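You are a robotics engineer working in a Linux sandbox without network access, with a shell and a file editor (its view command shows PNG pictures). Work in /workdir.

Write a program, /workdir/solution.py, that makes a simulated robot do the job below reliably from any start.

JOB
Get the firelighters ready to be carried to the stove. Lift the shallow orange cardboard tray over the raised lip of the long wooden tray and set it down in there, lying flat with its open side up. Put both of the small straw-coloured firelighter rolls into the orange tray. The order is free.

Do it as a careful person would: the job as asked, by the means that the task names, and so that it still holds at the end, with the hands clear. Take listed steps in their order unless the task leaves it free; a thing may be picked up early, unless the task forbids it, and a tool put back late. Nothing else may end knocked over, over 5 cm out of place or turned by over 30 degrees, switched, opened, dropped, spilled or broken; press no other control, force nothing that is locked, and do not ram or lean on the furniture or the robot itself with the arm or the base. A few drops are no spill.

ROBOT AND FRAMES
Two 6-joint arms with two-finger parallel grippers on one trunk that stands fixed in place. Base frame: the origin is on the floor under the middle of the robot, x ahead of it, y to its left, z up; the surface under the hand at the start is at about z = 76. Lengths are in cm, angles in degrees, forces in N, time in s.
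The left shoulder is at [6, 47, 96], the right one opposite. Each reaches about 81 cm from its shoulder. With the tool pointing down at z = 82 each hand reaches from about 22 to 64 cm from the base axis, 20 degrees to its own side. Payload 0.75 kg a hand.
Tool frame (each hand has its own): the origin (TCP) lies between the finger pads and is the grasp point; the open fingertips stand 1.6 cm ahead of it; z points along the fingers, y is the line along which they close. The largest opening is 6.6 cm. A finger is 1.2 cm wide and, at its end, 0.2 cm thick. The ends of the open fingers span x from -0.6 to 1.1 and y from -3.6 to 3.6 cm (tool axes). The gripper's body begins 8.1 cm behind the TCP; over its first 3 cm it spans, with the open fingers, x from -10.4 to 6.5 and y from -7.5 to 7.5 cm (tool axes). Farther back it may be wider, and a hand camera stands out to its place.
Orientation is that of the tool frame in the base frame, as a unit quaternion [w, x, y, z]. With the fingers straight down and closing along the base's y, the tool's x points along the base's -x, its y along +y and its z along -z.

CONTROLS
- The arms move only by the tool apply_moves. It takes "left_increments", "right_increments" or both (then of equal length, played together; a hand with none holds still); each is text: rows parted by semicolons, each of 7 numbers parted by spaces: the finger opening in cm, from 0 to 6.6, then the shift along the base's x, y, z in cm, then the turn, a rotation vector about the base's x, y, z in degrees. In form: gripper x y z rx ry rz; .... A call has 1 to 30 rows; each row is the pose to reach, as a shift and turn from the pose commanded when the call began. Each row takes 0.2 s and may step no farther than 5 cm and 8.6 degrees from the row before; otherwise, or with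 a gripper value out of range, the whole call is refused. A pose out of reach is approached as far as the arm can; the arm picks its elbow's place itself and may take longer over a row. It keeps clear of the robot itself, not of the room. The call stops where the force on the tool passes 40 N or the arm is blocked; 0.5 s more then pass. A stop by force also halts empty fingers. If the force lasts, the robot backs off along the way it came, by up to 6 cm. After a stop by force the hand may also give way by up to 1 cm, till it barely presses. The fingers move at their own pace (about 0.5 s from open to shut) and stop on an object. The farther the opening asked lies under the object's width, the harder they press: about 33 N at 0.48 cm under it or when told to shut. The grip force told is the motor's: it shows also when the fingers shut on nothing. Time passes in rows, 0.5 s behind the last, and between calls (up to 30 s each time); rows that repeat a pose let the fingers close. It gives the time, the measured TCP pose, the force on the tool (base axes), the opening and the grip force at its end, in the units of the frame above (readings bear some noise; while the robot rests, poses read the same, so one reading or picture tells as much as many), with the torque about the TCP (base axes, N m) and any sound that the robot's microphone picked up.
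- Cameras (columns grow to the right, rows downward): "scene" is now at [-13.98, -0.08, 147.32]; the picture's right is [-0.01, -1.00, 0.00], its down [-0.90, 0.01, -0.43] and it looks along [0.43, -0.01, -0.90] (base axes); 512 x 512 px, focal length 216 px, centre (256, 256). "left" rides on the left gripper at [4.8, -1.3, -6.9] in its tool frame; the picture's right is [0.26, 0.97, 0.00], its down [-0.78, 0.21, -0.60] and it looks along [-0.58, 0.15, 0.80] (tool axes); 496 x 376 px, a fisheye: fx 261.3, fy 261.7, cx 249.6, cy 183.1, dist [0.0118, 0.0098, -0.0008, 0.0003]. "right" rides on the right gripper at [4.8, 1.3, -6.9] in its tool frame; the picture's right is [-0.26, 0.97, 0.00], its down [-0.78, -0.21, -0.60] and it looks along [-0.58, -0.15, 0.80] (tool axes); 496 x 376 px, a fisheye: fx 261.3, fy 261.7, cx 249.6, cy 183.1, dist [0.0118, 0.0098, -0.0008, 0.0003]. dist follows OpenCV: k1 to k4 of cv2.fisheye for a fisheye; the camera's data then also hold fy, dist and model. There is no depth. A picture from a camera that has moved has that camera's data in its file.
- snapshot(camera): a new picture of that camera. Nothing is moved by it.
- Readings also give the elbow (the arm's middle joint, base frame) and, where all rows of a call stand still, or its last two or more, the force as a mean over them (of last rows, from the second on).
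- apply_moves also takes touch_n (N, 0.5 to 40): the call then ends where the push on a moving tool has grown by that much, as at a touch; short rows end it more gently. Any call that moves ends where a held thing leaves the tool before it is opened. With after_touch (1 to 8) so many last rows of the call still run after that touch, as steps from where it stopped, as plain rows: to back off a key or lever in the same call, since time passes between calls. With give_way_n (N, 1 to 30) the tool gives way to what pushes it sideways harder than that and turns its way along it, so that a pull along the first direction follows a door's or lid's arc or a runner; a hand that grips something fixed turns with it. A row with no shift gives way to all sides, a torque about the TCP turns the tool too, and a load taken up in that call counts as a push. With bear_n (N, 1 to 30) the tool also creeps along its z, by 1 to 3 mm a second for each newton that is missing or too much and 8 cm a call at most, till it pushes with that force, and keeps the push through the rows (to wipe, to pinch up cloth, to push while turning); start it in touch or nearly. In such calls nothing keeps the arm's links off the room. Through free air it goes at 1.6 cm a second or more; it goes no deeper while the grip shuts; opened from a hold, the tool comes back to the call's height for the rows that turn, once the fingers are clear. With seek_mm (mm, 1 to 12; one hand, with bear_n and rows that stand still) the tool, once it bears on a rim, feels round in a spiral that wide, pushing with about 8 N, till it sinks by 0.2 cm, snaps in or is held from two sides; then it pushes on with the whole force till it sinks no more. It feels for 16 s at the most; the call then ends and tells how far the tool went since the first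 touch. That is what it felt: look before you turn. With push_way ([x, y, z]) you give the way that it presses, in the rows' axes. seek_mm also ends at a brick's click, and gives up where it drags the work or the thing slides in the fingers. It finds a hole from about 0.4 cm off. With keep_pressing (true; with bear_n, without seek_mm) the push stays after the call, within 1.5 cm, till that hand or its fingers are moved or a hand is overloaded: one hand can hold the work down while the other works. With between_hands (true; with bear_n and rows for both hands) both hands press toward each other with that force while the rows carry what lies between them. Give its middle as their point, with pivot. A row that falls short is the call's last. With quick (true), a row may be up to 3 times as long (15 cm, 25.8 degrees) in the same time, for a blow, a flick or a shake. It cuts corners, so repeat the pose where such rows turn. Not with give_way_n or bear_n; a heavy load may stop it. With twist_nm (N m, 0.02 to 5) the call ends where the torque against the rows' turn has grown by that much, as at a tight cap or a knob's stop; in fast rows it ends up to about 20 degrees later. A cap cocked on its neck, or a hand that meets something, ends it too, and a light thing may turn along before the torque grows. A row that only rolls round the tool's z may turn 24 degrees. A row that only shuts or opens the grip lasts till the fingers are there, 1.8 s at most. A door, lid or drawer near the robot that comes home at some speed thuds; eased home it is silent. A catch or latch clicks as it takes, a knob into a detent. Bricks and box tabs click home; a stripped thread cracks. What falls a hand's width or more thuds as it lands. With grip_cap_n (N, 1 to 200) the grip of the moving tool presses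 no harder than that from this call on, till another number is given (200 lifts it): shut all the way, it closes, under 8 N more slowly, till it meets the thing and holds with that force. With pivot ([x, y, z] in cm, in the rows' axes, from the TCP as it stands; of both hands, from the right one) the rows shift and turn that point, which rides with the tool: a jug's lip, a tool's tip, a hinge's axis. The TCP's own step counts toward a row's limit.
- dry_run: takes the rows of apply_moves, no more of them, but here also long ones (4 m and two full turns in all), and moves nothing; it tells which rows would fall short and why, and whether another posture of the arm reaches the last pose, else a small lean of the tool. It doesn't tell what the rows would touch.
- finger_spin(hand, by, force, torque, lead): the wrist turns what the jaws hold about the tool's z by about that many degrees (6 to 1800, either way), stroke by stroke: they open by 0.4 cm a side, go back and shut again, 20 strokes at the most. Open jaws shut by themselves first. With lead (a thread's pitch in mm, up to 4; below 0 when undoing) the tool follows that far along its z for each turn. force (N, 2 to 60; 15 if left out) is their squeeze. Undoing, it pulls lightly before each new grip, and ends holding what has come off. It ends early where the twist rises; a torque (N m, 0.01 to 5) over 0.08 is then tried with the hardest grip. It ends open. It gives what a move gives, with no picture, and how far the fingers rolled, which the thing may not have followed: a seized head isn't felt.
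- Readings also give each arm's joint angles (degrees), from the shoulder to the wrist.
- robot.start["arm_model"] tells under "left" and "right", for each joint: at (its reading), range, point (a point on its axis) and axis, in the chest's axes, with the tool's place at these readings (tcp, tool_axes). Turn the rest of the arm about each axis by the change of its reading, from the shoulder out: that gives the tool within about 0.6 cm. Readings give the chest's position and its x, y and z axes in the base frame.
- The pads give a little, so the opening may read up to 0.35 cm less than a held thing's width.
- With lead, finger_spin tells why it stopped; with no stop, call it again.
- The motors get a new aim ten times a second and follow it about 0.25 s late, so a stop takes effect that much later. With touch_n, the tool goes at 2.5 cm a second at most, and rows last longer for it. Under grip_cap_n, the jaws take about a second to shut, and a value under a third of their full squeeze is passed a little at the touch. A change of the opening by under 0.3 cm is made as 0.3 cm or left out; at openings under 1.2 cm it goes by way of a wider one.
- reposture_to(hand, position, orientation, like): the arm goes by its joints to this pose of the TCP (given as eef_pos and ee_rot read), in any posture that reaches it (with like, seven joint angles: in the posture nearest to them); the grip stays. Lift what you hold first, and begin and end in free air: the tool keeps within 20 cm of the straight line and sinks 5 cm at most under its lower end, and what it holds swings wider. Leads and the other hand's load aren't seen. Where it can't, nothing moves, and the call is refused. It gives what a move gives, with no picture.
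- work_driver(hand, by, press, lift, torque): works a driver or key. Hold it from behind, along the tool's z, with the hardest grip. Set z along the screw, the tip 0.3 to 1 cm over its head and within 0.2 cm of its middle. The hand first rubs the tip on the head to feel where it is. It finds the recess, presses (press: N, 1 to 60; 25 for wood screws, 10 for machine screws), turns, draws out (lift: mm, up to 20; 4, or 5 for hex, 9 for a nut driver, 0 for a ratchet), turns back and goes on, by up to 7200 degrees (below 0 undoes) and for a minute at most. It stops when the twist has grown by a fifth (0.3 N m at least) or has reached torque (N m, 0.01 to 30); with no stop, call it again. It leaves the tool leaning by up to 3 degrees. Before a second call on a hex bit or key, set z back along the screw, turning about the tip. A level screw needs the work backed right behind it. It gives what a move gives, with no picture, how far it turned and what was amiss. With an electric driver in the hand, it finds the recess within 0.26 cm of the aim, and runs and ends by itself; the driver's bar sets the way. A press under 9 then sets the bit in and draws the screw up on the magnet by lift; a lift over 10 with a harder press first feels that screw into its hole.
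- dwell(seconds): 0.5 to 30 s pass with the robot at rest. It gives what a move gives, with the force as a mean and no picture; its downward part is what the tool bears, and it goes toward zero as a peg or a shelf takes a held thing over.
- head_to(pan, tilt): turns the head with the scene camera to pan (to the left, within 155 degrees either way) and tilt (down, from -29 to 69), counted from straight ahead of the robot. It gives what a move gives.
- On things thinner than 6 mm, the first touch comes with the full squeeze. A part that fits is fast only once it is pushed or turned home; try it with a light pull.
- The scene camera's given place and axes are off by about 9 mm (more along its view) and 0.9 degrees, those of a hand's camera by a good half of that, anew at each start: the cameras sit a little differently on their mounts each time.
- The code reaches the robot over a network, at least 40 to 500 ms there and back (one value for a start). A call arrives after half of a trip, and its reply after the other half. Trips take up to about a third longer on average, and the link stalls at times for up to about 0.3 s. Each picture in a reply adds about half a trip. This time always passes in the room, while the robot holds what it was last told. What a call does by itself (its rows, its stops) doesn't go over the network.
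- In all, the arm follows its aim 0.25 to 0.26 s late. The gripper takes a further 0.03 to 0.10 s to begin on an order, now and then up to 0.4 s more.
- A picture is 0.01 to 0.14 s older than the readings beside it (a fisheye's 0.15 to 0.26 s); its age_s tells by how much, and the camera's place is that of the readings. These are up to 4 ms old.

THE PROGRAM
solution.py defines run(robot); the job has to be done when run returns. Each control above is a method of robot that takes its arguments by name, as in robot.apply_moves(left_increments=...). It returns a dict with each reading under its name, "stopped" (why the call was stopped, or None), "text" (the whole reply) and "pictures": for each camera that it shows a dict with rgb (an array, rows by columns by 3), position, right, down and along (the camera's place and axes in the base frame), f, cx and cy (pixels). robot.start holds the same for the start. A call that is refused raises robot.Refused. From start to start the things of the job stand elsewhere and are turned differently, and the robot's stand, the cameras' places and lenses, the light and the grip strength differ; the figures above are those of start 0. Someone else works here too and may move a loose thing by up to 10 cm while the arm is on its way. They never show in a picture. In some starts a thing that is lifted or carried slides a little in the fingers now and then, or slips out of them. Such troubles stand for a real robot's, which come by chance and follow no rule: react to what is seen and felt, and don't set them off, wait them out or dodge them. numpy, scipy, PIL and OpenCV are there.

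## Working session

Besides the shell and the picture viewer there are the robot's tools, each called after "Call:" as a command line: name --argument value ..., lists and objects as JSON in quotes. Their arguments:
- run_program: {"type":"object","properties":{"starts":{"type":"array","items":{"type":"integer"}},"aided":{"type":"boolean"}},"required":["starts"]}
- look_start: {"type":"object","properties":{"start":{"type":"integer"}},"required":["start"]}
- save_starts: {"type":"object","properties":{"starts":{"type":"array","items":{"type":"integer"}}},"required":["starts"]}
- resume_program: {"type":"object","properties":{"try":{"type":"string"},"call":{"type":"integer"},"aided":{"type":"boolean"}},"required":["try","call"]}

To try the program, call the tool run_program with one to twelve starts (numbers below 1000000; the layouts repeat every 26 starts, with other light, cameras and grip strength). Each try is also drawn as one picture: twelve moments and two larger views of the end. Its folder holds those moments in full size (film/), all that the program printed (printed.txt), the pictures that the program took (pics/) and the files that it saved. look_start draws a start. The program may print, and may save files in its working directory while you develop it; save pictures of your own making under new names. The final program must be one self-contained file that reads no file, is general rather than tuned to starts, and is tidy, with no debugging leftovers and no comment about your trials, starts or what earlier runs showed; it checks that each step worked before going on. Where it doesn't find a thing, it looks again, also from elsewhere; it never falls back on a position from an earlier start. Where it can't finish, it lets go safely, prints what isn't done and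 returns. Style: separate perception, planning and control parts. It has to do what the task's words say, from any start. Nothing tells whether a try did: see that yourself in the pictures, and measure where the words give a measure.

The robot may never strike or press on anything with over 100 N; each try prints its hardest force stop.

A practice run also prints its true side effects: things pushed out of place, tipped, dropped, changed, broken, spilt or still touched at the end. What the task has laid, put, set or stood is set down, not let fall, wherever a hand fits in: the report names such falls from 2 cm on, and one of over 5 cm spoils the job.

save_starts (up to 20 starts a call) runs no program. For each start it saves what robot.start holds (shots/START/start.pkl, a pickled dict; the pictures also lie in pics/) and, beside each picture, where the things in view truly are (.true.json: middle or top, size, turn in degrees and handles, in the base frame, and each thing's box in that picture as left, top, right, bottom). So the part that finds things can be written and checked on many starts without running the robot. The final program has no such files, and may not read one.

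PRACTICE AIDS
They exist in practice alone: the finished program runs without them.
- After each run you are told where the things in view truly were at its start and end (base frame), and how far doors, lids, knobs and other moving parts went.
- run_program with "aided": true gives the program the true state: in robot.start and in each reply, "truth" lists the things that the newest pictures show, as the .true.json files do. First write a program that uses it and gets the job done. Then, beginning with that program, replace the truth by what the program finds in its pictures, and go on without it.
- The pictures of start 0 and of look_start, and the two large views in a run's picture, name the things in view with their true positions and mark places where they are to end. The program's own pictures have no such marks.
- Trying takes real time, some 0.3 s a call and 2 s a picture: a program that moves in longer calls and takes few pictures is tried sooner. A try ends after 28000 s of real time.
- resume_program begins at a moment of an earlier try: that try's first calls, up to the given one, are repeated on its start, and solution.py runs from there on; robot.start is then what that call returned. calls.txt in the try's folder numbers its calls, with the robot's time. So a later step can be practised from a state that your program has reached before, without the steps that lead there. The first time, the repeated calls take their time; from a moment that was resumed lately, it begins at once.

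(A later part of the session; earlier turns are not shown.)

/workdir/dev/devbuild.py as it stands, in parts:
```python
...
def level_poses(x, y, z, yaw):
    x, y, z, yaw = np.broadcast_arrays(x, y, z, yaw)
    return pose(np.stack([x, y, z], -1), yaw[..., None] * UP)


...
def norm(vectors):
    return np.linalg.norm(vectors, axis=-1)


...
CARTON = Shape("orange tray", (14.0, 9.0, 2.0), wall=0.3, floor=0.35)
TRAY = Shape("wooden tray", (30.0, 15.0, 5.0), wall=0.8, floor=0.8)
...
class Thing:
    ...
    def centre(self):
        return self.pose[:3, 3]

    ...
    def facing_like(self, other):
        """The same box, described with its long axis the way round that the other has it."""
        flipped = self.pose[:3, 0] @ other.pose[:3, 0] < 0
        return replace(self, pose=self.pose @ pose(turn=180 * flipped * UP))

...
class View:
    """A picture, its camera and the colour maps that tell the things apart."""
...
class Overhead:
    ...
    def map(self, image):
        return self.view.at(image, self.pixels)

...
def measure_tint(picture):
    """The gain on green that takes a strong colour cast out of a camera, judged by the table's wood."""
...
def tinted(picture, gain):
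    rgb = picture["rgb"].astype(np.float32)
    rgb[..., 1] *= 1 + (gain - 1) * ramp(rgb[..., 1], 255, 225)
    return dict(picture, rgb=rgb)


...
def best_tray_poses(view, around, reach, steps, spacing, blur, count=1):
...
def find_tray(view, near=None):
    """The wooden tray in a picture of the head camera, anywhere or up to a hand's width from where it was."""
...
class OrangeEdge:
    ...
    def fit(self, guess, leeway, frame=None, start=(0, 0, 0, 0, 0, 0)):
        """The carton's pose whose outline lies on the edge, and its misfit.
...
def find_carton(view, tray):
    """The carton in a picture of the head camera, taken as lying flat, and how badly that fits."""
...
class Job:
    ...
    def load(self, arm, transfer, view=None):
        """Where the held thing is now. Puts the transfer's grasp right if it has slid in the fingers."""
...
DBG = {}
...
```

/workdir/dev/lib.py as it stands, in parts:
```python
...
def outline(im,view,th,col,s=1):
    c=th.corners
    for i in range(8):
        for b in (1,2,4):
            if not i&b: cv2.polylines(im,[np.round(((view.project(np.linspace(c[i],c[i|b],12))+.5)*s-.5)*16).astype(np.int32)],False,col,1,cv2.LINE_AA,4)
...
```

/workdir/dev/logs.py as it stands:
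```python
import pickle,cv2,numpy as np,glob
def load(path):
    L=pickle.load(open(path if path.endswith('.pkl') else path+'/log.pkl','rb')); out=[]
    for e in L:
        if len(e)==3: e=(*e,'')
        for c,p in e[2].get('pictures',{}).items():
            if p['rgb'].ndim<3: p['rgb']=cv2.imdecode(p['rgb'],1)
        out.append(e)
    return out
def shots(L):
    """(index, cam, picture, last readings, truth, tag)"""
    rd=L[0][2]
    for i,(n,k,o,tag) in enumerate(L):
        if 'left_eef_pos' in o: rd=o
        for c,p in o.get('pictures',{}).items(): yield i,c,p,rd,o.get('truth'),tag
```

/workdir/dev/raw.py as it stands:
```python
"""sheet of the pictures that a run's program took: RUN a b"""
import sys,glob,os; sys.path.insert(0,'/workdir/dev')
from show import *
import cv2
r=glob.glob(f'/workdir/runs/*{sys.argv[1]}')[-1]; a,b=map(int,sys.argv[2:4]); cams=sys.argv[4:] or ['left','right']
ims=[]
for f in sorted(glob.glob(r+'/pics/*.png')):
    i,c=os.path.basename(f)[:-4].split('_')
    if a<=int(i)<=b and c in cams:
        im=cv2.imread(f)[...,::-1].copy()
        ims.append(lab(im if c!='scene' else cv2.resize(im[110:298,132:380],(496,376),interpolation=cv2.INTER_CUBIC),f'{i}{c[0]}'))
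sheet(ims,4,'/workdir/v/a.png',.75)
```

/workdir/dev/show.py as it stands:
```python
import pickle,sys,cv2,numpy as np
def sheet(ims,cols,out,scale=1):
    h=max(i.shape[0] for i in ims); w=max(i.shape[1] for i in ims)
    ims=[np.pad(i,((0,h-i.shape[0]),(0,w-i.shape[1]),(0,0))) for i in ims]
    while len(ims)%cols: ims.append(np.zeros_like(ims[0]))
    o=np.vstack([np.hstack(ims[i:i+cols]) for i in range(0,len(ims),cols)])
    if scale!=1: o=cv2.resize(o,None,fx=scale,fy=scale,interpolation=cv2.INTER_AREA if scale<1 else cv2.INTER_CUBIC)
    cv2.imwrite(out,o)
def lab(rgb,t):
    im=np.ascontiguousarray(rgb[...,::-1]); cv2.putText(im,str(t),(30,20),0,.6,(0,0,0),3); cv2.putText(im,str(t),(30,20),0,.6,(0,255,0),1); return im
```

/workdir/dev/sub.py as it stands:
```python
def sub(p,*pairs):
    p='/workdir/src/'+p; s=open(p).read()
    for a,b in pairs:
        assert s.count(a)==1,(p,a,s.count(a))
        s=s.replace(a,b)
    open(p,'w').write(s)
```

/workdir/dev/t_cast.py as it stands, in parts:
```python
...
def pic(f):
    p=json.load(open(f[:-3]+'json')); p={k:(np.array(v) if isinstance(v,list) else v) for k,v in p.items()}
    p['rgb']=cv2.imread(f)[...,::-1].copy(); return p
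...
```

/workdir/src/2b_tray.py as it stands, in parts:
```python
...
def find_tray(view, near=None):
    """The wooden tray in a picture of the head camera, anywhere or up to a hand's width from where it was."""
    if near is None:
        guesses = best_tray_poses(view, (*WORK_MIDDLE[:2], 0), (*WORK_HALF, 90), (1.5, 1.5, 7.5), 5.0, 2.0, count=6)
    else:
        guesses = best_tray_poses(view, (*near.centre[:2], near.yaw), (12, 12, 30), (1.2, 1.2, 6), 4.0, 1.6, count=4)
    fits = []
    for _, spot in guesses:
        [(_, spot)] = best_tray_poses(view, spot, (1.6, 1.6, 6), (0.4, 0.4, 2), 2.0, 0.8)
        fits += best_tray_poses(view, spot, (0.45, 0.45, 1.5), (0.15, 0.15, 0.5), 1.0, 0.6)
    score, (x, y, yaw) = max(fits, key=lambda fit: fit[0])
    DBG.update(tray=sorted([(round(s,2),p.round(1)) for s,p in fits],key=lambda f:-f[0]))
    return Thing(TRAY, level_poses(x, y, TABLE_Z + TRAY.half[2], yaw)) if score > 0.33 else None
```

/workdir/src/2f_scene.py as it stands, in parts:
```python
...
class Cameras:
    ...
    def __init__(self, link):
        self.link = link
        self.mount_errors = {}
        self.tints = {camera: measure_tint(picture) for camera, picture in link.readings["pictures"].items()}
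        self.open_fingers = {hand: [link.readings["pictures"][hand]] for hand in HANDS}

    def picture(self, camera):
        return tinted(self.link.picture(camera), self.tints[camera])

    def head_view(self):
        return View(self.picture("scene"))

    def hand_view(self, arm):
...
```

View /workdir/v/a.png

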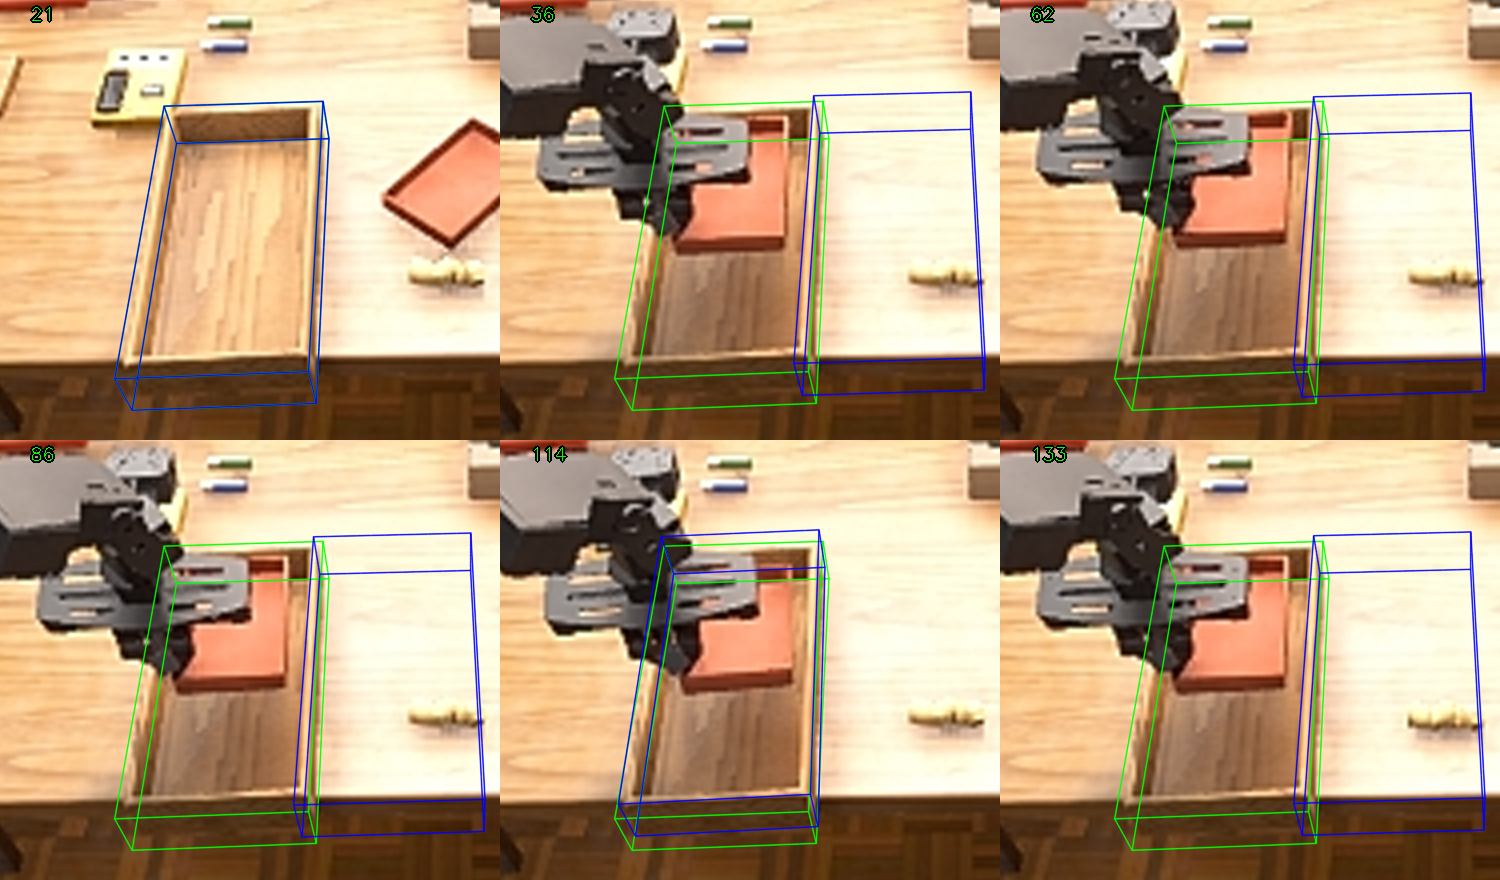

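Call:
save_starts --starts '[71]'

```text
shots/71: start.pkl, pics/000_scene.true.json, pics/000_right.true.json, pics/000_left.true.json
```

```bash
cd /workdir && grep -n "TRAY = \|CARTON = \|ROLL = \|TABLE_Z\b.*=\|RIM_Z =\|WORK_" src/1_geometry.py src/2a_view.py; python - <<'E'
import glob,json,collections
c=collections.Counter()
for f in glob.glob('/workdir/shots/*/pics/000_scene.true.json'):
    d=json.load(open(f)); d=d if isinstance(d,list) else d.get('things',d)
    for t in d:
        if 'kindling' in t.get('name',''): c[str({k:v for k,v in t.items() if 'size' in k})]+=1
print(c)
E
cat src/2a_view.py | sed -n 1,175p
```

```text
src/1_geometry.py:26:TABLE_Z = 76.0
src/1_geometry.py:27:WORK_MIDDLE, WORK_HALF = np.array([43.0, 3.0, TABLE_Z]), (27.0, 39.0)    # what the hands can reach of the table
src/1_geometry.py:113:CARTON = Shape("orange tray", (14.0, 9.0, 2.0), wall=0.3, floor=0.35)
src/1_geometry.py:114:TRAY = Shape("wooden tray", (30.0, 15.0, 5.0), wall=0.8, floor=0.8)
src/1_geometry.py:115:ROLL = Shape("firelighter roll", (6.0, 2.4, 2.5))
src/1_geometry.py:116:RIM_Z = TABLE_Z + TRAY.size[2]
src/2a_view.py:197:    top = Overhead(view, Area(WORK_MIDDLE, (14, 30), 0.5))
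Counter({"{'size': [30.0, 15.0, 5.0]}": 61})


# ======================================================================================
# Perception: pictures
# ======================================================================================

def smoothed(image, sigma):
    return cv2.GaussianBlur(image, (0, 0), sigma)


def grown(mask, radius):
    disc = cv2.getStructuringElement(cv2.MORPH_ELLIPSE, (2 * radius + 1, 2 * radius + 1))
    return cv2.dilate(mask.astype(np.uint8), disc) > 0


def ramp(values, low, high):
    return np.clip((values - low) / (high - low), 0, 1)


def hump(values, rise_from, rise_to, fall_from, fall_to):
    return ramp(values, rise_from, rise_to) * ramp(values, fall_to, fall_from)


WOOD = 0.475    # the table's redness
ORANGE = 0.6    # redness above which a pixel belongs to the carton rather than to wood


class View:
    """A picture, its camera and the colour maps that tell the things apart."""

    def __init__(self, picture, mount_error=(0, 0, 0)):
        left, _, right = np.linalg.svd(np.array([picture["right"], picture["down"], picture["along"]], float))
        self.axes = left @ right
        self.eye = picture["position"] + np.asarray(mount_error) @ self.axes
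        self.focal = np.array([picture["f"], picture.get("fy", picture["f"])])
        self.centre = np.array([picture["cx"], picture["cy"]])
        self.fisheye = picture["dist"] if picture.get("model") == "fisheye" else None
        self.rgb = picture["rgb"].astype(np.float32)

        red, green, blue = np.moveaxis(smoothed(self.rgb, 0.5 if self.fisheye is None else 1.0), -1, 0)
        self.brightness = np.log(red + green + blue + 30)
        self.shading = np.log(green + blue + 30)
        self.warmth = (red - blue) / (red + 30)
        washed_out = ramp(red, 245, 255) * ramp(green, 140, 180)
        self.redness = (red - green) / (np.abs(red - blue) + 8) + 0.05 * washed_out
        self.yellowness = (1.55 * green - 0.6 * red - blue) * (0.5 / (green + 30) + 0.5 / 255)
        self.hidden = (self.warmth < 0.17) & (red < 150)    # the robot's dark grey, and deep shade

    def lens_gain(self, angle):
        return np.polyval([*self.fisheye[::-1], 1.0], angle ** 2)

    def project(self, points):
        seen = (points - self.eye) @ self.axes.T
        if self.fisheye is None:
            scale = 1 / np.maximum(seen[..., 2], 1e-3)
        else:
            aside = norm(seen[..., :2]) + 1e-9
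            angle = np.arctan2(aside, seen[..., 2])
            scale = angle * self.lens_gain(angle) / aside
        return self.centre + self.focal * seen[..., :2] * scale[..., None]

    def rays(self, pixels):
        flat = (pixels - self.centre) / self.focal
        radius = norm(flat) + 1e-9
        angle = np.arctan(radius)
        if self.fisheye is not None:
            for _ in range(6):
                angle = radius / self.lens_gain(angle)
        return np.concatenate([flat * (np.sin(angle) / radius)[..., None], np.cos(angle)[..., None]], -1) @ self.axes

    def at(self, image, pixels, outside=0.0):
        """The values of a map at these pixels."""
        where = np.moveaxis(pixels, -1, 0)[::-1]
        return ndimage.map_coordinates(image.astype(np.float32), where, order=1, cval=outside)

    def shows(self, pixels):
        return self.at(self.hidden, pixels, outside=1.0) < 0.3

    def silhouette(self, points):
        """The mask of a convex body, given by points on it."""
        mask = np.zeros(self.hidden.shape, np.uint8)
        cv2.fillConvexPoly(mask, cv2.convexHull(np.round(self.project(points)).astype(np.int32)), 1)
        return mask > 0


def hand_view(picture, mount_error, tool, opening):
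    """A hand camera's picture with the fingers marked as hiding it."""
    view = View(picture, mount_error)
    for side, back in product((-1, 1), range(8)):
        piece = np.concatenate([finger_section(opening, side, back), finger_section(opening, side, back + 1)])
        view.hidden |= view.silhouette(transform(tool, piece))
    return view


def measure_mount_error(pictures, tool):
    """How far a hand camera sits off its given place (camera axes), from where it sees the open fingertips.

    The pictures show the fingers over different ground; the last was taken at this tool pose.
    """
    views = [View(picture) for picture in pictures]
    view = views[-1]
    dark = np.all([(each.warmth < 0.42) & (each.rgb[..., 0] < 125) for each in views], axis=0)
    dark = ndimage.binary_opening(dark, np.ones((3, 3)))
    tips = transform(tool, np.array([[0.7, -3.4, FINGERTIP[2]], [0.7, 3.4, FINGERTIP[2]]]))
    expected, seen = view.project(tips), []
    for pixel in expected:
        corner = np.maximum(np.round(pixel).astype(int) - 60, 0)
        blobs, count = ndimage.label(dark[corner[1]:corner[1] + 120, corner[0]:corner[0] + 120])
        if not count:
            return None
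        finger = np.argwhere(blobs == np.bincount(blobs.ravel())[1:].argmax() + 1)[:, ::-1] + corner
        seen.append(finger[np.argmax(finger @ [0.45 * np.sign(expected[:, 0].mean() - pixel[0]), -1])])
    fit = least_squares(lambda error: (view.project(tips - error @ view.axes) - seen).ravel(), np.zeros(3))
    return fit.x if np.abs(fit.fun).max() < 3.5 and norm(fit.x) < 3.0 else None


@dataclass
class Area:
    """A level grid, for looking at pictures from above."""
    middle: np.ndarray
    half: tuple
    cell: float

    @property
    def points(self):
        x, y = (np.arange(-half, half + self.cell / 2, self.cell) for half in self.half)
        return self.middle + np.stack(np.meshgrid(x, y, 0.0, indexing="ij"), -1)[:, :, 0]

    def patch(self, yaw, along, across):
        """A kernel that averages over a turned rectangle, given by its extents."""
        reach = int(np.hypot(np.abs(along).max(), np.abs(across).max()) / self.cell) + 1
        x, y = np.mgrid[-reach:reach + 1, -reach:reach + 1] * self.cell
        cos, sin = np.cos(np.radians(yaw)), np.sin(np.radians(yaw))
        kernel = np.ones(x.shape, np.float32)
        for values, (low, high) in ((cos * x + sin * y, along), (cos * y - sin * x, across)):
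            kernel *= np.clip(np.minimum(values - low, high - values) / self.cell + 0.5, 0, 1)
        return kernel / kernel.sum()


def averaged(image, kernel):
    return cv2.filter2D(image.astype(np.float32), -1, kernel, borderType=cv2.BORDER_CONSTANT)


class Overhead:
    """A picture redrawn from above at one height."""

    def __init__(self, view, area):
        self.view, self.area, self.points = view, area, area.points
        self.pixels = view.project(self.points)
        self.seen = view.shows(self.pixels)
        self.yellowness = self.map(view.yellowness)
        self.shading = self.map(view.shading)
        self.roughness = np.abs(self.shading - smoothed(self.shading, 1.0 / area.cell))

    def map(self, image):
        return self.view.at(image, self.pixels)

    def covered_by(self, thing, margin):
        rays = self.points - self.view.eye
        return beyond_outline(thing, self.view.eye, rays / norm(rays)[..., None]) < margin

    def lifted_to(self, z):
        """Where the lines of sight to the grid pass another height."""
        eye = self.view.eye
        return eye + (self.points - eye) * (z - eye[2]) / (self.area.middle[2] - eye[2])

    def creases(self):
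        """How much the shading changes in all directions at once; grain and straight edges give little."""
        slope = np.stack(np.gradient(self.shading, self.area.cell))
        x, y = slope / (np.hypot(*slope) + 0.4) * ndimage.binary_erosion(self.seen, iterations=3)
        xx, xy, yy = (smoothed(moment, 0.7 / self.area.cell) for moment in (x * x, x * y, y * y))
        return np.sqrt(np.maximum((xx + yy) / 2 - np.hypot((xx - yy) / 2, xy), 0))

    def burnt_out(self):
        return self.map(self.view.rgb[..., 1]) > 245
```

```bash
cd /workdir/dev && cat > t_71.py <<'E'
from t_cast import *
d=json.load(open('/workdir/shots/71/pics/000_scene.true.json')); d=d if isinstance(d,list) else d.get('things',d)
for t in d:
    if 'kindl' in t['name'] or 'firel' in t['name']: print(t)
r='/workdir/runs/020_start71/pics/'
p=pic(r+'021_scene.png'); print({k:v for k,v in p.items() if k!='rgb'})
v=View(p); t=find_tray(v); c,_=find_carton(v,t); print(t.centre,c.centre,c.yaw)
S=8
im=cv2.resize(p['rgb'],None,fx=S,fy=S,interpolation=cv2.INTER_CUBIC); raw=im.copy()
outline(im,v,t,(0,0,255),S); outline(im,v,c,(0,0,255),S)
outline(im,v,Thing(TRAY,level_poses(46.7,21.8,78.5,3)),(0,200,0),S)
outline(im,v,Thing(CARTON,level_poses(55,.8,77,-40)),(0,200,0),S)
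sheet([raw[1580:2300,1280:2280].copy(),im[1580:2300,1280:2280].copy()],2,'/workdir/v/a.png',.8)
E
python t_71.py
```

```text
{'name': 'firelighter carton', 'centre': [55.0, 0.8, 77.0], 'size': [14.0, 9.0, 2.0], 'yaw': -40.0, 'tilt': 0, 'foot_top_z': [76.0, 78.0], 'box': [249, 203, 290, 237]}
{'name': 'kindling tray', 'centre': [46.7, 21.8, 78.5], 'size': [30.0, 15.0, 5.0], 'yaw': -177.0, 'tilt': 0, 'foot_top_z': [76.0, 81.0], 'box': [184, 198, 236, 268]}
{'name': 'firelighter', 'centre': [41.7, -15.7, 77.3], 'size': [6.0, 2.4, 2.5], 'yaw': -179.0, 'tilt': 0, 'foot_top_z': [76.0, 78.5], 'box': [311, 238, 319, 256]}
{'name': 'firelighter', 'centre': [43.3, 2.2, 77.3], 'size': [6.0, 2.4, 2.5], 'yaw': -90.0, 'tilt': 0, 'foot_top_z': [76.0, 78.5], 'box': [255, 238, 274, 246]}
{'position': array([-12.75,   0.01, 148.51]), 'right': array([ 0., -1.,  0.]), 'down': array([-0.82, -0.  , -0.57]), 'along': array([ 0.57,  0.  , -0.82]), 'f': 252.7, 'cx': 256.0, 'cy': 256.0, 'age_s': 0.045}
[42.9  20.45 78.5 ] [51.65  0.3  76.98] 140.0351720550506
```

View /workdir/v/a.png

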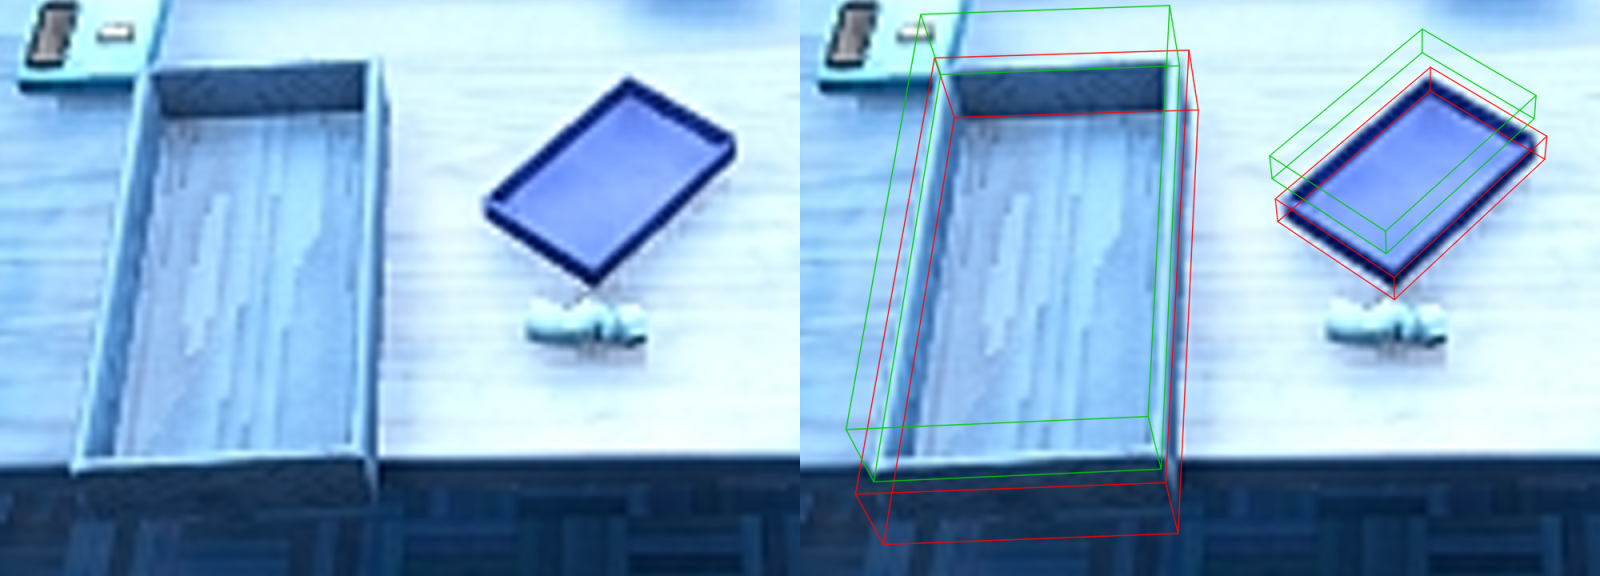

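```bash
cd /workdir/dev && cat > t_along.py <<'E'
from t_cast import *
import pickle,multiprocessing as mp
def truths():
    T={}
    for d in glob.glob('/workdir/shots/*'):
        x=json.load(open(d+'/pics/000_scene.true.json')); x=x if isinstance(x,list) else x['things']
        T[int(d.split('/')[-1])]=x
    return T
T=truths()
runs={}
for d in sorted(glob.glob('/workdir/runs/0*start*')):
    if int(os.path.basename(d)[:3])>=8 and len(glob.glob(d+'/pics/*_scene.png'))>1: runs[int(d.split('start')[-1])]=d
def one(s):
    d=runs[s]; fs=sorted(glob.glob(d+'/pics/*_scene.png'))
    p=tinted(pic(fs[1]),measure_tint(pic(fs[0]))); v=View(p); t=find_tray(v)
    if t is None: return s,None
    eye=v.eye.copy(); out=[]
    for e in np.arange(-7,7.1,0.5):
        v.eye=eye+e*v.axes[2]
        ray=t.centre-eye; c=v.eye+ray*(t.centre[2]-v.eye[2])/ray[2]
        [(_,spot)]=best_tray_poses(v,(*c[:2],t.yaw),(1.2,0.8,1.5),(0.4,0.4,1.5),2.0,0.8)
        [(sc,spot)]=best_tray_poses(v,spot,(0.3,0.3,1),(0.15,0.15,0.5),1.0,0.6)
        out.append((e,sc,*spot))
    return s,np.array(out)
if __name__=='__main__':
    R=dict(mp.Pool(2).map(one,sorted(runs))); pickle.dump(R,open('along.pkl','wb'))
    rows=[]
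    for s,o in R.items():
        if o is None: print(s,'none'); continue
        b=o[o[:,1].argmax()]; z=o[14]
        tr=[t['centre'][:2] for t in T.get(s,[]) if 'kindl' in t['name']]
        rows.append((s,b[0],z[1],b[1],*((*(z[2:4]-tr[0]),*(b[2:4]-tr[0])) if tr else [np.nan]*4)))
    A=np.array(rows); print(len(A)); print('e pct',np.percentile(A[:,1],[0,5,25,50,75,95,100])); print('score0',np.percentile(A[:,2],[0,5,25,50,100]),'best',np.percentile(A[:,3],[0,5,25,50,100]))
    print('rms',np.sqrt(np.nanmean(A[:,4:]**2,0)))
    print(A[np.argsort(A[:,1])][[*range(8),*range(-8,0)]])
E
time python t_along.py
```

```text
79
e pct [-4.5 -3.  -1.5  0.   0.5  1.5  3. ]
score0 [0.45 0.76 0.86 0.88 0.93] best [0.7  0.77 0.87 0.89 0.93]
rms [1.42 1.11 1.31 1.04]
[[71.   -4.5   0.45  0.74 -3.9  -1.35 -2.65 -0.27]
 [46.   -3.5   0.6   0.76   nan   nan   nan   nan]
 [43.   -3.5   0.87  0.91   nan   nan   nan   nan]
 [ 2.   -3.    0.89  0.91 -0.9  -0.95 -0.63 -0.15]
 [27.   -3.    0.79  0.87 -3.5  -0.7  -3.32  0.12]
 [21.   -3.    0.9   0.92 -0.7  -1.05 -0.63 -0.04]
 [20.   -2.5   0.67  0.7  -0.7  -0.5  -0.44  0.09]
 [40.   -2.5   0.88  0.9    nan   nan   nan   nan]
 [ 4.    1.5   0.91  0.91  1.65  2.1   1.55  1.59]
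 [50.    1.5   0.75  0.77   nan   nan   nan   nan]
 [ 7.    1.5   0.88  0.89  0.8   1.2   0.67  0.77]
 [52.    1.5   0.89  0.91   nan   nan   nan   nan]
 [55.    1.5   0.89  0.9    nan   nan   nan   nan]
 [73.    2.5   0.92  0.92   nan   nan   nan   nan]
 [68.    2.5   0.88  0.89   nan   nan   nan   nan]
 [47.    3.    0.89  0.9    nan   nan   nan   nan]]
real	2m2.391s
user	3m40.329s
sys	0m15.184s
```

```bash
cd /workdir && cp -r src dev/src_020 && cat >> src/2b_tray.py <<'E'


def measure_head_error(picture):
    """How far the head camera sits off its given place along its view, from the size at which it sees the tray."""
    view = View(picture)
    tray = find_tray(view)
    if tray is None:
        return None
    eye, ray, scores = view.eye, tray.centre - view.eye, {}
    for error in np.arange(-6, 6.1, 0.5):
        view.eye = eye + error * view.axes[2]
        x, y, _ = view.eye + ray * (tray.centre[2] - view.eye[2]) / ray[2]
        [(_, spot)] = best_tray_poses(view, (x, y, tray.yaw), (1.2, 0.8, 1.5), (0.4, 0.4, 1.5), 2.0, 0.8)
        [(score, _)] = best_tray_poses(view, spot, (0.3, 0.3, 1), (0.15, 0.15, 0.5), 1.0, 0.6)
        scores[error] = score - 0.002 * error ** 2
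    return max(scores, key=scores.get)
E
PYTHONPATH=dev python - <<'E'
from sub import sub
sub('2f_scene.py',("""        self.mount_errors = {}
""","""        self.head_error, self.mount_errors = None, {}
"""),("""        return View(self.picture("scene"))
""","""        picture = self.picture("scene")
        if self.head_error is None:
            self.head_error = measure_head_error(picture)
        return View(picture, (0, 0, self.head_error or 0))
"""))
E
cd dev && cat > t_ghost.py <<'E'
from t_along import *
runs={k:v for k,v in runs.items() if int(os.path.basename(v)[:3])>=13}
def two(s):
    d=runs[s]; fs=sorted(glob.glob(d+'/pics/*_scene.png')); tint=measure_tint(pic(fs[0]))
    P=lambda f:tinted(pic(f),tint)
    t0=time.process_time(); e=measure_head_error(P(fs[1])); dt=time.process_time()-t0
    tray=find_tray(View(P(fs[1]),(0,0,e))); out=[]
    for f in fs[2:]:
        v=View(P(f),(0,0,e)); t=find_tray(v,tray); fits=DBG['tray']
        best=fits[0]; other=[x for x in fits if norm(x[1][:2]-best[1][:2])>2.5]
        mv=np.nan if t is None else norm(t.facing_like(tray).corners-tray.corners).max()
        out.append((s,int(os.path.basename(f)[:3]),mv,best[0],other[0][0] if other else 0,norm(other[0][1][:2]-tray.centre[:2]) if other else 0,dt))
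        if t is not None: tray=t
    return np.array(out)
if __name__=='__main__':
    A=np.concatenate(mp.Pool(2).map(two,sorted(runs))); np.save('ghost.npy',A)
    print(len(runs),len(A),'time',A[:,6].max()); print('none',A[np.isnan(A[:,2])][:,:6]); print('moved',A[A[:,2]>1.0][:,:6])
    B=A[~np.isnan(A[:,2])]; print('margin',B[np.argsort(B[:,3]-B[:,4])[:14],:6])
E
time python t_ghost.py
```

```text
53 474 time 3.1151897330000082
none []
moved [[53.   21.    3.4   0.61  0.39  4.81]]
margin [[  56.     19.      0.29    0.54    0.47    3.3 ]
 [  76.     69.      0.05    0.42    0.34    5.28]
 [  71.    237.      0.47    0.4     0.32    3.61]
 [1018.     19.      0.35    0.65    0.56    3.51]
 [  48.     23.      0.      0.59    0.49    2.81]
 [  56.     22.      0.53    0.65    0.55    3.03]
 [1018.     22.      0.28    0.67    0.57    2.75]
 [  74.     22.      0.26    0.61    0.5     2.8 ]
 [  48.     20.      0.      0.6     0.49    2.81]
 [  39.     23.      0.      0.77    0.66    2.6 ]
 [  48.     80.      0.15    0.82    0.71    2.8 ]
 [  48.     55.      0.      0.79    0.68    2.8 ]
 [  74.     56.      0.15    0.83    0.72    2.45]
 [  66.     25.      0.15    0.52    0.41    3.05]]
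real	4m39.170s
user	8m28.277s
sys	0m30.055s
```

```bash
cd /workdir && PYTHONPATH=dev python - <<'E'
from sub import sub
sub('2b_tray.py',("""    score, (x, y, yaw) = max(fits, key=lambda fit: fit[0])
""","""    score, (x, y, yaw) = max(fits, key=lambda fit: fit[0] - (0.008 * norm(fit[1][:2] - near.centre[:2]) if near else 0))
"""))
E
awk 'length>120' src/*.py; grep -n "__len__\|__bool__" src/*.py; ls runs/020_start68/pics/*.png | xargs -n1 basename | tr '\n' ' '; python dev/raw.py 020_start68 5 60 left right scene
```

```text
        DBG.setdefault('f',[]).append((roll.centre[:2],np.array([likeness,contrast,length,width,colour,lumpy,alone,np.median(yellowness[body]),np.median(redness[body]),top.burnt_out()[core].mean()])))
000_left.png 000_right.png 000_scene.png 005_scene.png 008_right.png 010_right.png 013_right.png 021_scene.png 024_right.png 026_right.png 031_right.png 034_right.png 035_scene.png 037_right.png 038_scene.png 040_right.png 046_scene.png 049_left.png 051_left.png 054_left.png 061_left.png 064_left.png 065_scene.png 067_left.png 068_scene.png 070_left.png 075_left.png 078_scene.png 081_left.png 083_left.png 089_left.png 092_left.png 098_left.png 100_scene.png 102_left.png 106_left.png 108_scene.png 110_right.png 113_right.png 120_right.png 121_scene.png 123_right.png 124_scene.png 130_scene.png 132_left.png 134_scene.png 136_left.png 138_scene.png 140_left.png 142_left.png 148_left.png 151_left.png 156_left.png 158_scene.png 
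```

View /workdir/v/a.png

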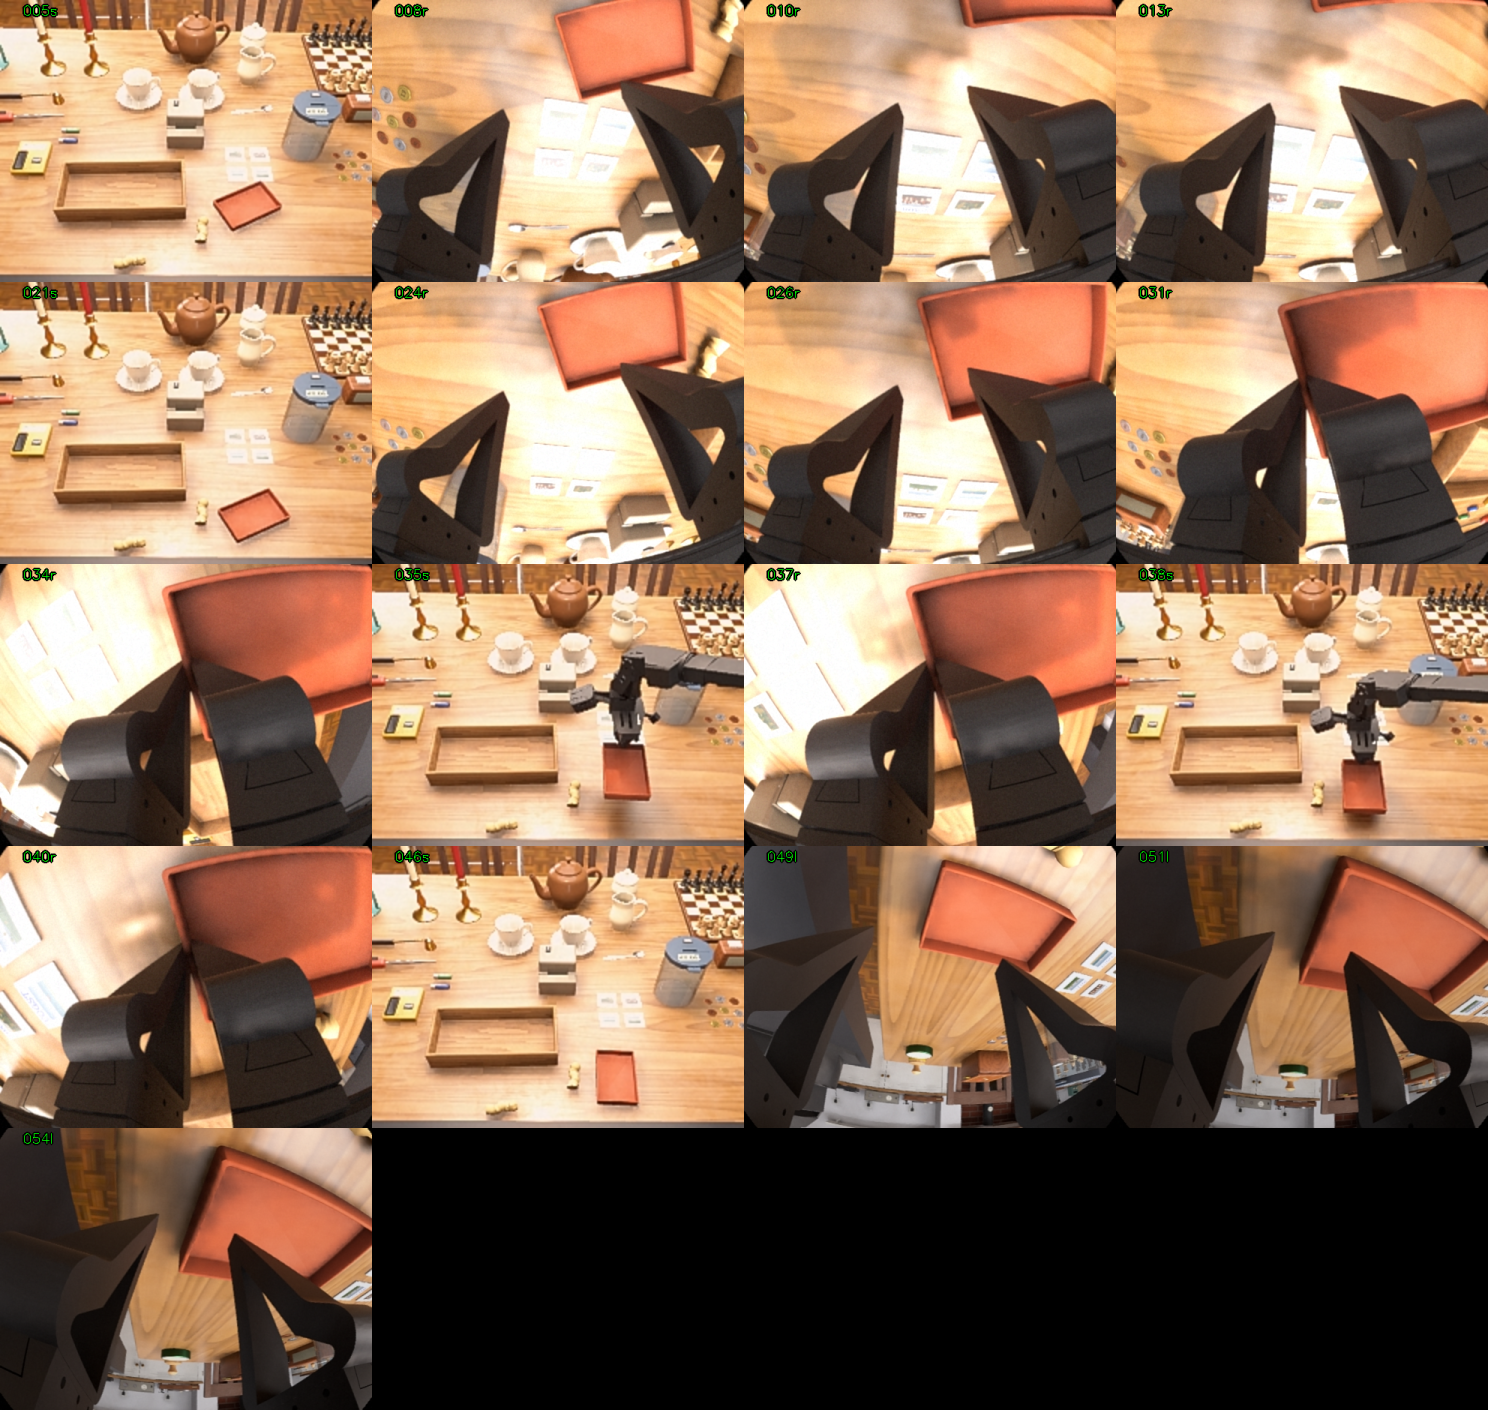

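```bash
cd /workdir && cat src/2c_carton.py; cat dev/t_incarton.py | head -30; cat runs/020_start68/pics/010_right.json
```

```text
# ======================================================================================
# Perception: the carton
# ======================================================================================

BOX_EDGES = np.array([(corner, corner | bit) for corner in range(8) for bit in (1, 2, 4) if not corner & bit])


def beyond_outline(thing, eye, rays):
    """By how far rays pass outside of a box's outline; negative within it."""
    corners = thing.corners - eye
    normals = np.cross(corners[BOX_EDGES[:, 0]], corners[BOX_EDGES[:, 1]])
    normals *= (-np.sign(normals @ corners.mean(0)) / norm(normals))[:, None]
    bounding = normals[np.max(normals @ corners.T, axis=1) < 1e-6]
    return np.max(rays @ bounding.T, axis=-1, initial=-1.0) * norm(corners.mean(0))


def zero_crossings(field):
    """Where a map changes its sign between neighbouring pixels, as (column, row)."""
    points = []
    for step in np.eye(2, dtype=int):
        here, there = field[:field.shape[0] - step[0], :field.shape[1] - step[1]], field[step[0]:, step[1]:]
        crossed = (here > 0) != (there > 0)
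        points.append(np.argwhere(crossed) + (here / np.where(crossed, here - there, 1))[crossed][:, None] * step)
    return np.concatenate(points)[:, ::-1]


def behind_rim(tray, eye, rays):
    """Whether rays graze or hit the wooden tray's rim on their way down."""
    reach = (tray.centre[2] + TRAY.half[2] - eye[2]) / np.minimum(rays[:, 2], -1e-3)
    at_rim = eye + reach[:, None] * rays
    eye_side = np.sign(tray.local(eye)[:2]) * tray.local(at_rim)[:, :2] > TRAY.half[:2] - TRAY.wall - 0.9
    return np.any(eye_side & (np.abs(tray.local(eye)[:2]) > TRAY.half[:2] - 2.0), axis=-1)


def ray_hull(rays):
    """The corner rays of a bundle's convex hull, and the outward normals of its sides."""
    middle = rays.mean(0)
    flat = rays @ np.linalg.svd(middle[None])[2][1:].T / np.maximum(rays @ middle, 0.05)[:, None]
    corners = rays[cv2.convexHull(flat.astype(np.float32), returnPoints=False)[:, 0]]
    normals = np.cross(corners, np.roll(corners, 1, axis=0))
    return corners, normals * (-np.sign(normals @ middle) / (norm(normals) + 1e-12))[:, None]


class OrangeEdge:
    """The outer edge of the orange patch near an expected carton, as far as nothing hides it."""

    def __init__(self, view, carton, margin, tray=None, level=ORANGE, held_roll=None):
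        self.eye, self.rays = view.eye, np.empty((0, 3))
        self.pixel = norm(carton.centre - view.eye) / view.focal[0]
        close = view.fisheye is not None
        field = (smoothed(view.redness, 1.5) if close else view.redness) - level
        solid = ndimage.binary_opening((field > 0) & ~view.hidden, np.ones((5, 5) if close else (2, 2)))
        covered = np.zeros_like(solid)
        if held_roll is not None:
            ring = np.array([(0, np.cos(angle), np.sin(angle)) for angle in np.linspace(0, 2 * np.pi, 12)]) * 1.75
            sleeve = np.concatenate([ring + (x, 0, 0) for x in (-3.8, 0, 3.8)])
            covered = view.silhouette(transform(held_roll.pose, sleeve))
        blobs, count = ndimage.label(solid | covered)
        pixels = np.argwhere(solid)[::11 if close else 1]
        members, outside = blobs[tuple(pixels.T)], beyond_outline(carton, view.eye, view.rays(pixels[:, ::-1]))
        size, near, within = (np.bincount(members, outside < limit, count + 1) for limit in (np.inf, margin, 1.0))
        belongs = (near > 0.5 * size) & ((near > 0.1 * near.max()) | (within > 0.02 * near.max()))
        patch = belongs[blobs] & solid
        if patch.sum() < 30:
            return

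        pixels = zero_crossings(field)
        pixels = pixels[view.at(grown(patch, 2) & ~grown(view.hidden, 6 if close else 2) & ~covered, pixels) > 0.9]
        rays = view.rays(pixels)
        self.hull, normals = ray_hull(view.rays(np.argwhere(patch & ~ndimage.binary_erosion(patch))[:, ::-1]))
        rays = rays[np.abs(np.max(rays @ normals.T, axis=1)) * view.focal[0] < (5.0 if close else 1.6)]
        if tray is not None:
            rays = rays[~behind_rim(tray, view.eye, rays)]
        self.rays = rays[::1 + len(rays) // 400]

    def fit(self, guess, leeway, frame=None, start=(0, 0, 0, 0, 0, 0)):
        """The carton's pose whose outline lies on the edge, and its misfit.

        leeway is how far the guess may be off, as a shift and a turn in the given frame. A last
        unknown takes up that blur moves the whole edge in or out by about a pixel.
        """
        frame = guess.pose if frame is None else frame
        leeway = np.append(leeway, 0.5 * self.pixel)
        within_frame = np.linalg.inv(frame) @ guess.pose
        rays = np.concatenate([self.rays, self.hull])
        on_edge = np.arange(len(rays)) < len(self.rays)
        weights = np.sqrt(np.where(on_edge, 40 / len(self.rays), 15 / len(self.hull)))

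        def carton(step):
            return Thing(CARTON, frame @ pose(step[:3], step[3:6]) @ within_frame)

        def misfits(step, scale):
            off = (beyond_outline(carton(step), self.eye, rays) + step[6]) / scale
            off = np.where(on_edge, off, np.maximum(off, 0))
            return np.concatenate([weights * np.sign(off) * np.sqrt(np.log1p(off ** 2)), step / leeway])

        step = np.append(start, 0.0)
        for scale in (2.0, 0.7, max(0.2, self.pixel)):
            result = least_squares(misfits, step, args=(scale,), x_scale=leeway, ftol=1e-4, max_nfev=30)
            step = result.x
        return carton(step), result.cost

    def agreement(self, carton):
        """The share of the edge that lies on this carton's outline."""
        return np.mean(np.abs(beyond_outline(carton, self.eye, self.rays)) < 0.35)


def find_carton(view, tray):
    """The carton in a picture of the head camera, taken as lying flat, and how badly that fits."""
    area = Area(WORK_MIDDLE + 1.5 * UP, WORK_HALF, 0.5)
    pixels = view.project(area.points)
    orange = view.at((view.redness > ORANGE) & ~view.hidden, pixels) > 0.5
    blobs, count = ndimage.label(~grown(~grown(ndimage.binary_opening(orange), 5), 5))
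    found = []
    for blob in (blobs == label for label in range(1, count + 1)):
        if not 25 < blob.sum() * area.cell ** 2 < 230:
            continue
        (x, y), _, angle = cv2.minAreaRect(area.points[blob][:, :2].astype(np.float32))
        for yaw in (angle, angle + 90):
            guess = lying(CARTON, x, y, yaw, tray)
            edge = OrangeEdge(view, guess, 2.0, tray if tray.surrounds(guess.centre) else None)
            if len(edge.rays) > 25:
                found.append(edge.fit(guess, np.array([4, 4, 0.15, 0.3, 0.3, 20])))
    DBG.update(carton=sorted([(round(c,1),t.centre.round()) for t,c in found],key=lambda f:f[0]))
    return min(found, key=lambda fit: fit[1], default=(None, np.inf))


def carton_in_sight(view, guess, tray):
    """The carton near this guess in a hand camera's picture, lying flat or leaning; None if it is not there."""
    edge = OrangeEdge(view, guess, 5.0, tray if tray.surrounds(guess.centre) else None)
    if len(edge.rays) < 60:
        return None
    carton, misfit = edge.fit(guess, np.array([3, 3, 0.6, 4, 4, 12]))
    DBG['sight']=[round(misfit,1),round(edge.agreement(carton),2),round(carton.tilt)]
    if misfit > 4.0 or carton.tilt > LEVEL:
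        starts = [(0, 0, 2, *lean, 0) for lean in ((25, 0), (-25, 0), (0, 20), (0, -20))] + [(0, 0, 5, 0, 0, 0)]
        fits = [edge.fit(guess, np.array([4, 4, 3, 25, 25, 25]), start=start) for start in starts]
        fits = [fit for fit in fits if stands_firm(fit[0], tray)]
        carton, misfit = min([(carton, misfit - 3.0), *fits], key=lambda fit: fit[1])
        DBG['sight']+=[round(misfit,1),round(edge.agreement(carton),2),round(carton.tilt)]
    return carton if edge.agreement(carton) > 0.7 else None


def carton_under_roll(view, guess, tray, roll):
    """The carton near this guess, lying flat, as far as a held roll lets it be seen; None if it is not there."""
    edge = OrangeEdge(view, guess, 5.0, tray if tray.surrounds(guess.centre) else None, held_roll=roll)
    if len(edge.rays) < 40:
        return None
    leeway = 1.0 if guess.measured else 3.0
    carton, _ = edge.fit(guess, np.array([leeway, leeway, 0.6, 4, 4, 12]))
    DBG['sight']=[round(_,1),round(edge.agreement(carton),2),round(carton.tilt)]
    return carton if edge.agreement(carton) > 0.7 and carton.tilt < LEVEL else None


def stands_firm(carton, tray):
    """Whether the table or the tray could bear the carton in this pose."""
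    lowest = carton.corners[:, 2].min() - TABLE_Z
    on_rim = tray.distance(transform(carton.pose, underside(CARTON))).min() < 2.5
    return -1.2 < lowest < 2.0 or (0 < lowest < TRAY.size[2] + 1.2 and on_rim)


def held_carton(view, guess, tool):
    """The carton as it hangs in the fingers by one wall; None if it does not."""
    edge = OrangeEdge(view, guess, 3.0)
    if len(edge.rays) < 60:
        return None
    pinch = tool @ pose(FINGERTIP - 0.6 * UP)
    carton, misfit = edge.fit(guess, np.array([2, 0.15, 0.6, 8, 12, 4]), pinch)
    if misfit > 6.0:
        starts = [(0, 0, 0, 0, swing, 0) for swing in (-50, -25, 25, 50)]
        starts += [(0, 0, 0, droop, 0, 0) for droop in (-25, 25)]
        fits = [edge.fit(guess, np.array([2, 0.2, 0.8, 20, 35, 6]), pinch, start) for start in starts]
        carton, misfit = min([(carton, misfit - 2.0), *fits], key=lambda fit: fit[1])
    DBG['held']=[round(misfit,1),round(edge.agreement(carton),2),round(carton.tilt)]
    return carton if misfit < 20 and edge.agreement(carton) > 0.7 else None


def carried_carton(view, guess):
    """The carton in the fingers, in a picture of the head camera; None if too little of it shows.

    The worse the picture fits, the closer the result is kept to the guess.
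    """
    fits = []
    for level, handicap in ((ORANGE + 0.05, 0.0), (ORANGE, 4.0)):    # its shadow may pass the lower level too
        edge = OrangeEdge(view, guess, 3.5, level=level)
        if len(edge.rays) >= 30:
            carton, misfit = edge.fit(guess, np.array([2, 2, 0.2, 2, 2, 6]))
            fits.append((carton, misfit + handicap))
    carton, misfit = min(fits, key=lambda fit: fit[1], default=(None, np.inf))
    DBG['carried']=[round(f[1],1) for f in fits]
    if misfit > 26:
        return None
    step = carton.centre - guess.centre
    return Thing(CARTON, shifted(guess.pose, step * max(1 - 0.08 * misfit / (norm(step) + 1e-9), 0)))
from lib import *
import pickle,glob
from logs import load,shots
from multiprocessing import Pool
def one(r):
    out=[]
    try: L=load(r)
    except Exception: return out
    for i,c,p,rd,T,tag in shots(L):
        if c=='scene' or not T or 'inspect' not in tag: continue
        e=dict(T=T,rd=rd,cam=c,pic=p); ca=truth(e,CARTON); R=truth(e,ROLL)
        if not ca: continue
        ca=ca[0]; v=hand_view(p,np.zeros(3),toolpose(rd,c),rd[c+'_finger_gap'])
        tr=truth(e,TRAY) or [Thing(TRAY,pose((200,0,78.5)))]
        seen=carton_in_sight(v,ca,tr[0])
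        if seen is None: out.append((r[14:],i,'nocarton',None)); continue
        off=(seen.centre-ca.centre)*(1,1,0); DBG['f']=[]
        S=rolls_in_sight(v,ca.centre+off+0.6*UP); F=DBG['f']
        for x in R:
            if ca.surrounds(x.centre):
                m=[f for q,f in F if norm(q-(x.centre+off)[:2])<2.2]
                out.append((r[14:],i,'T',max(m,key=lambda f:f[0]) if m else None))
        for q,f in F:
            if all(norm(q-(x.centre+off)[:2])>3.0 for x in R): out.append((r[14:],i,'Fin' if ca.surrounds(np.array([*q,78])-off) else 'Fout',f))
    return out
if __name__=='__main__':
    cv2.setNumThreads(1)
    with Pool(2) as p: O=sum(p.map(one,sorted(glob.glob('/workdir/runs/0*'))),[])
    np.set_printoptions(precision=2,suppress=True,linewidth=200)
    print('likeness contrast length width colour lumpy alone yellow red ring')
{"position": [38.45, -22.27, 88.65], "right": [-0.2535, 0.9673, 0.0066], "down": [0.776, 0.1992, 0.5985], "along": [0.5777, 0.1569, -0.8011], "f": 261.3, "cx": 249.6, "cy": 183.1, "fy": 261.7, "dist": [0.0118, 0.0098, -0.0008, 0.0003], "model": "fisheye", "age_s": 0.236}
```

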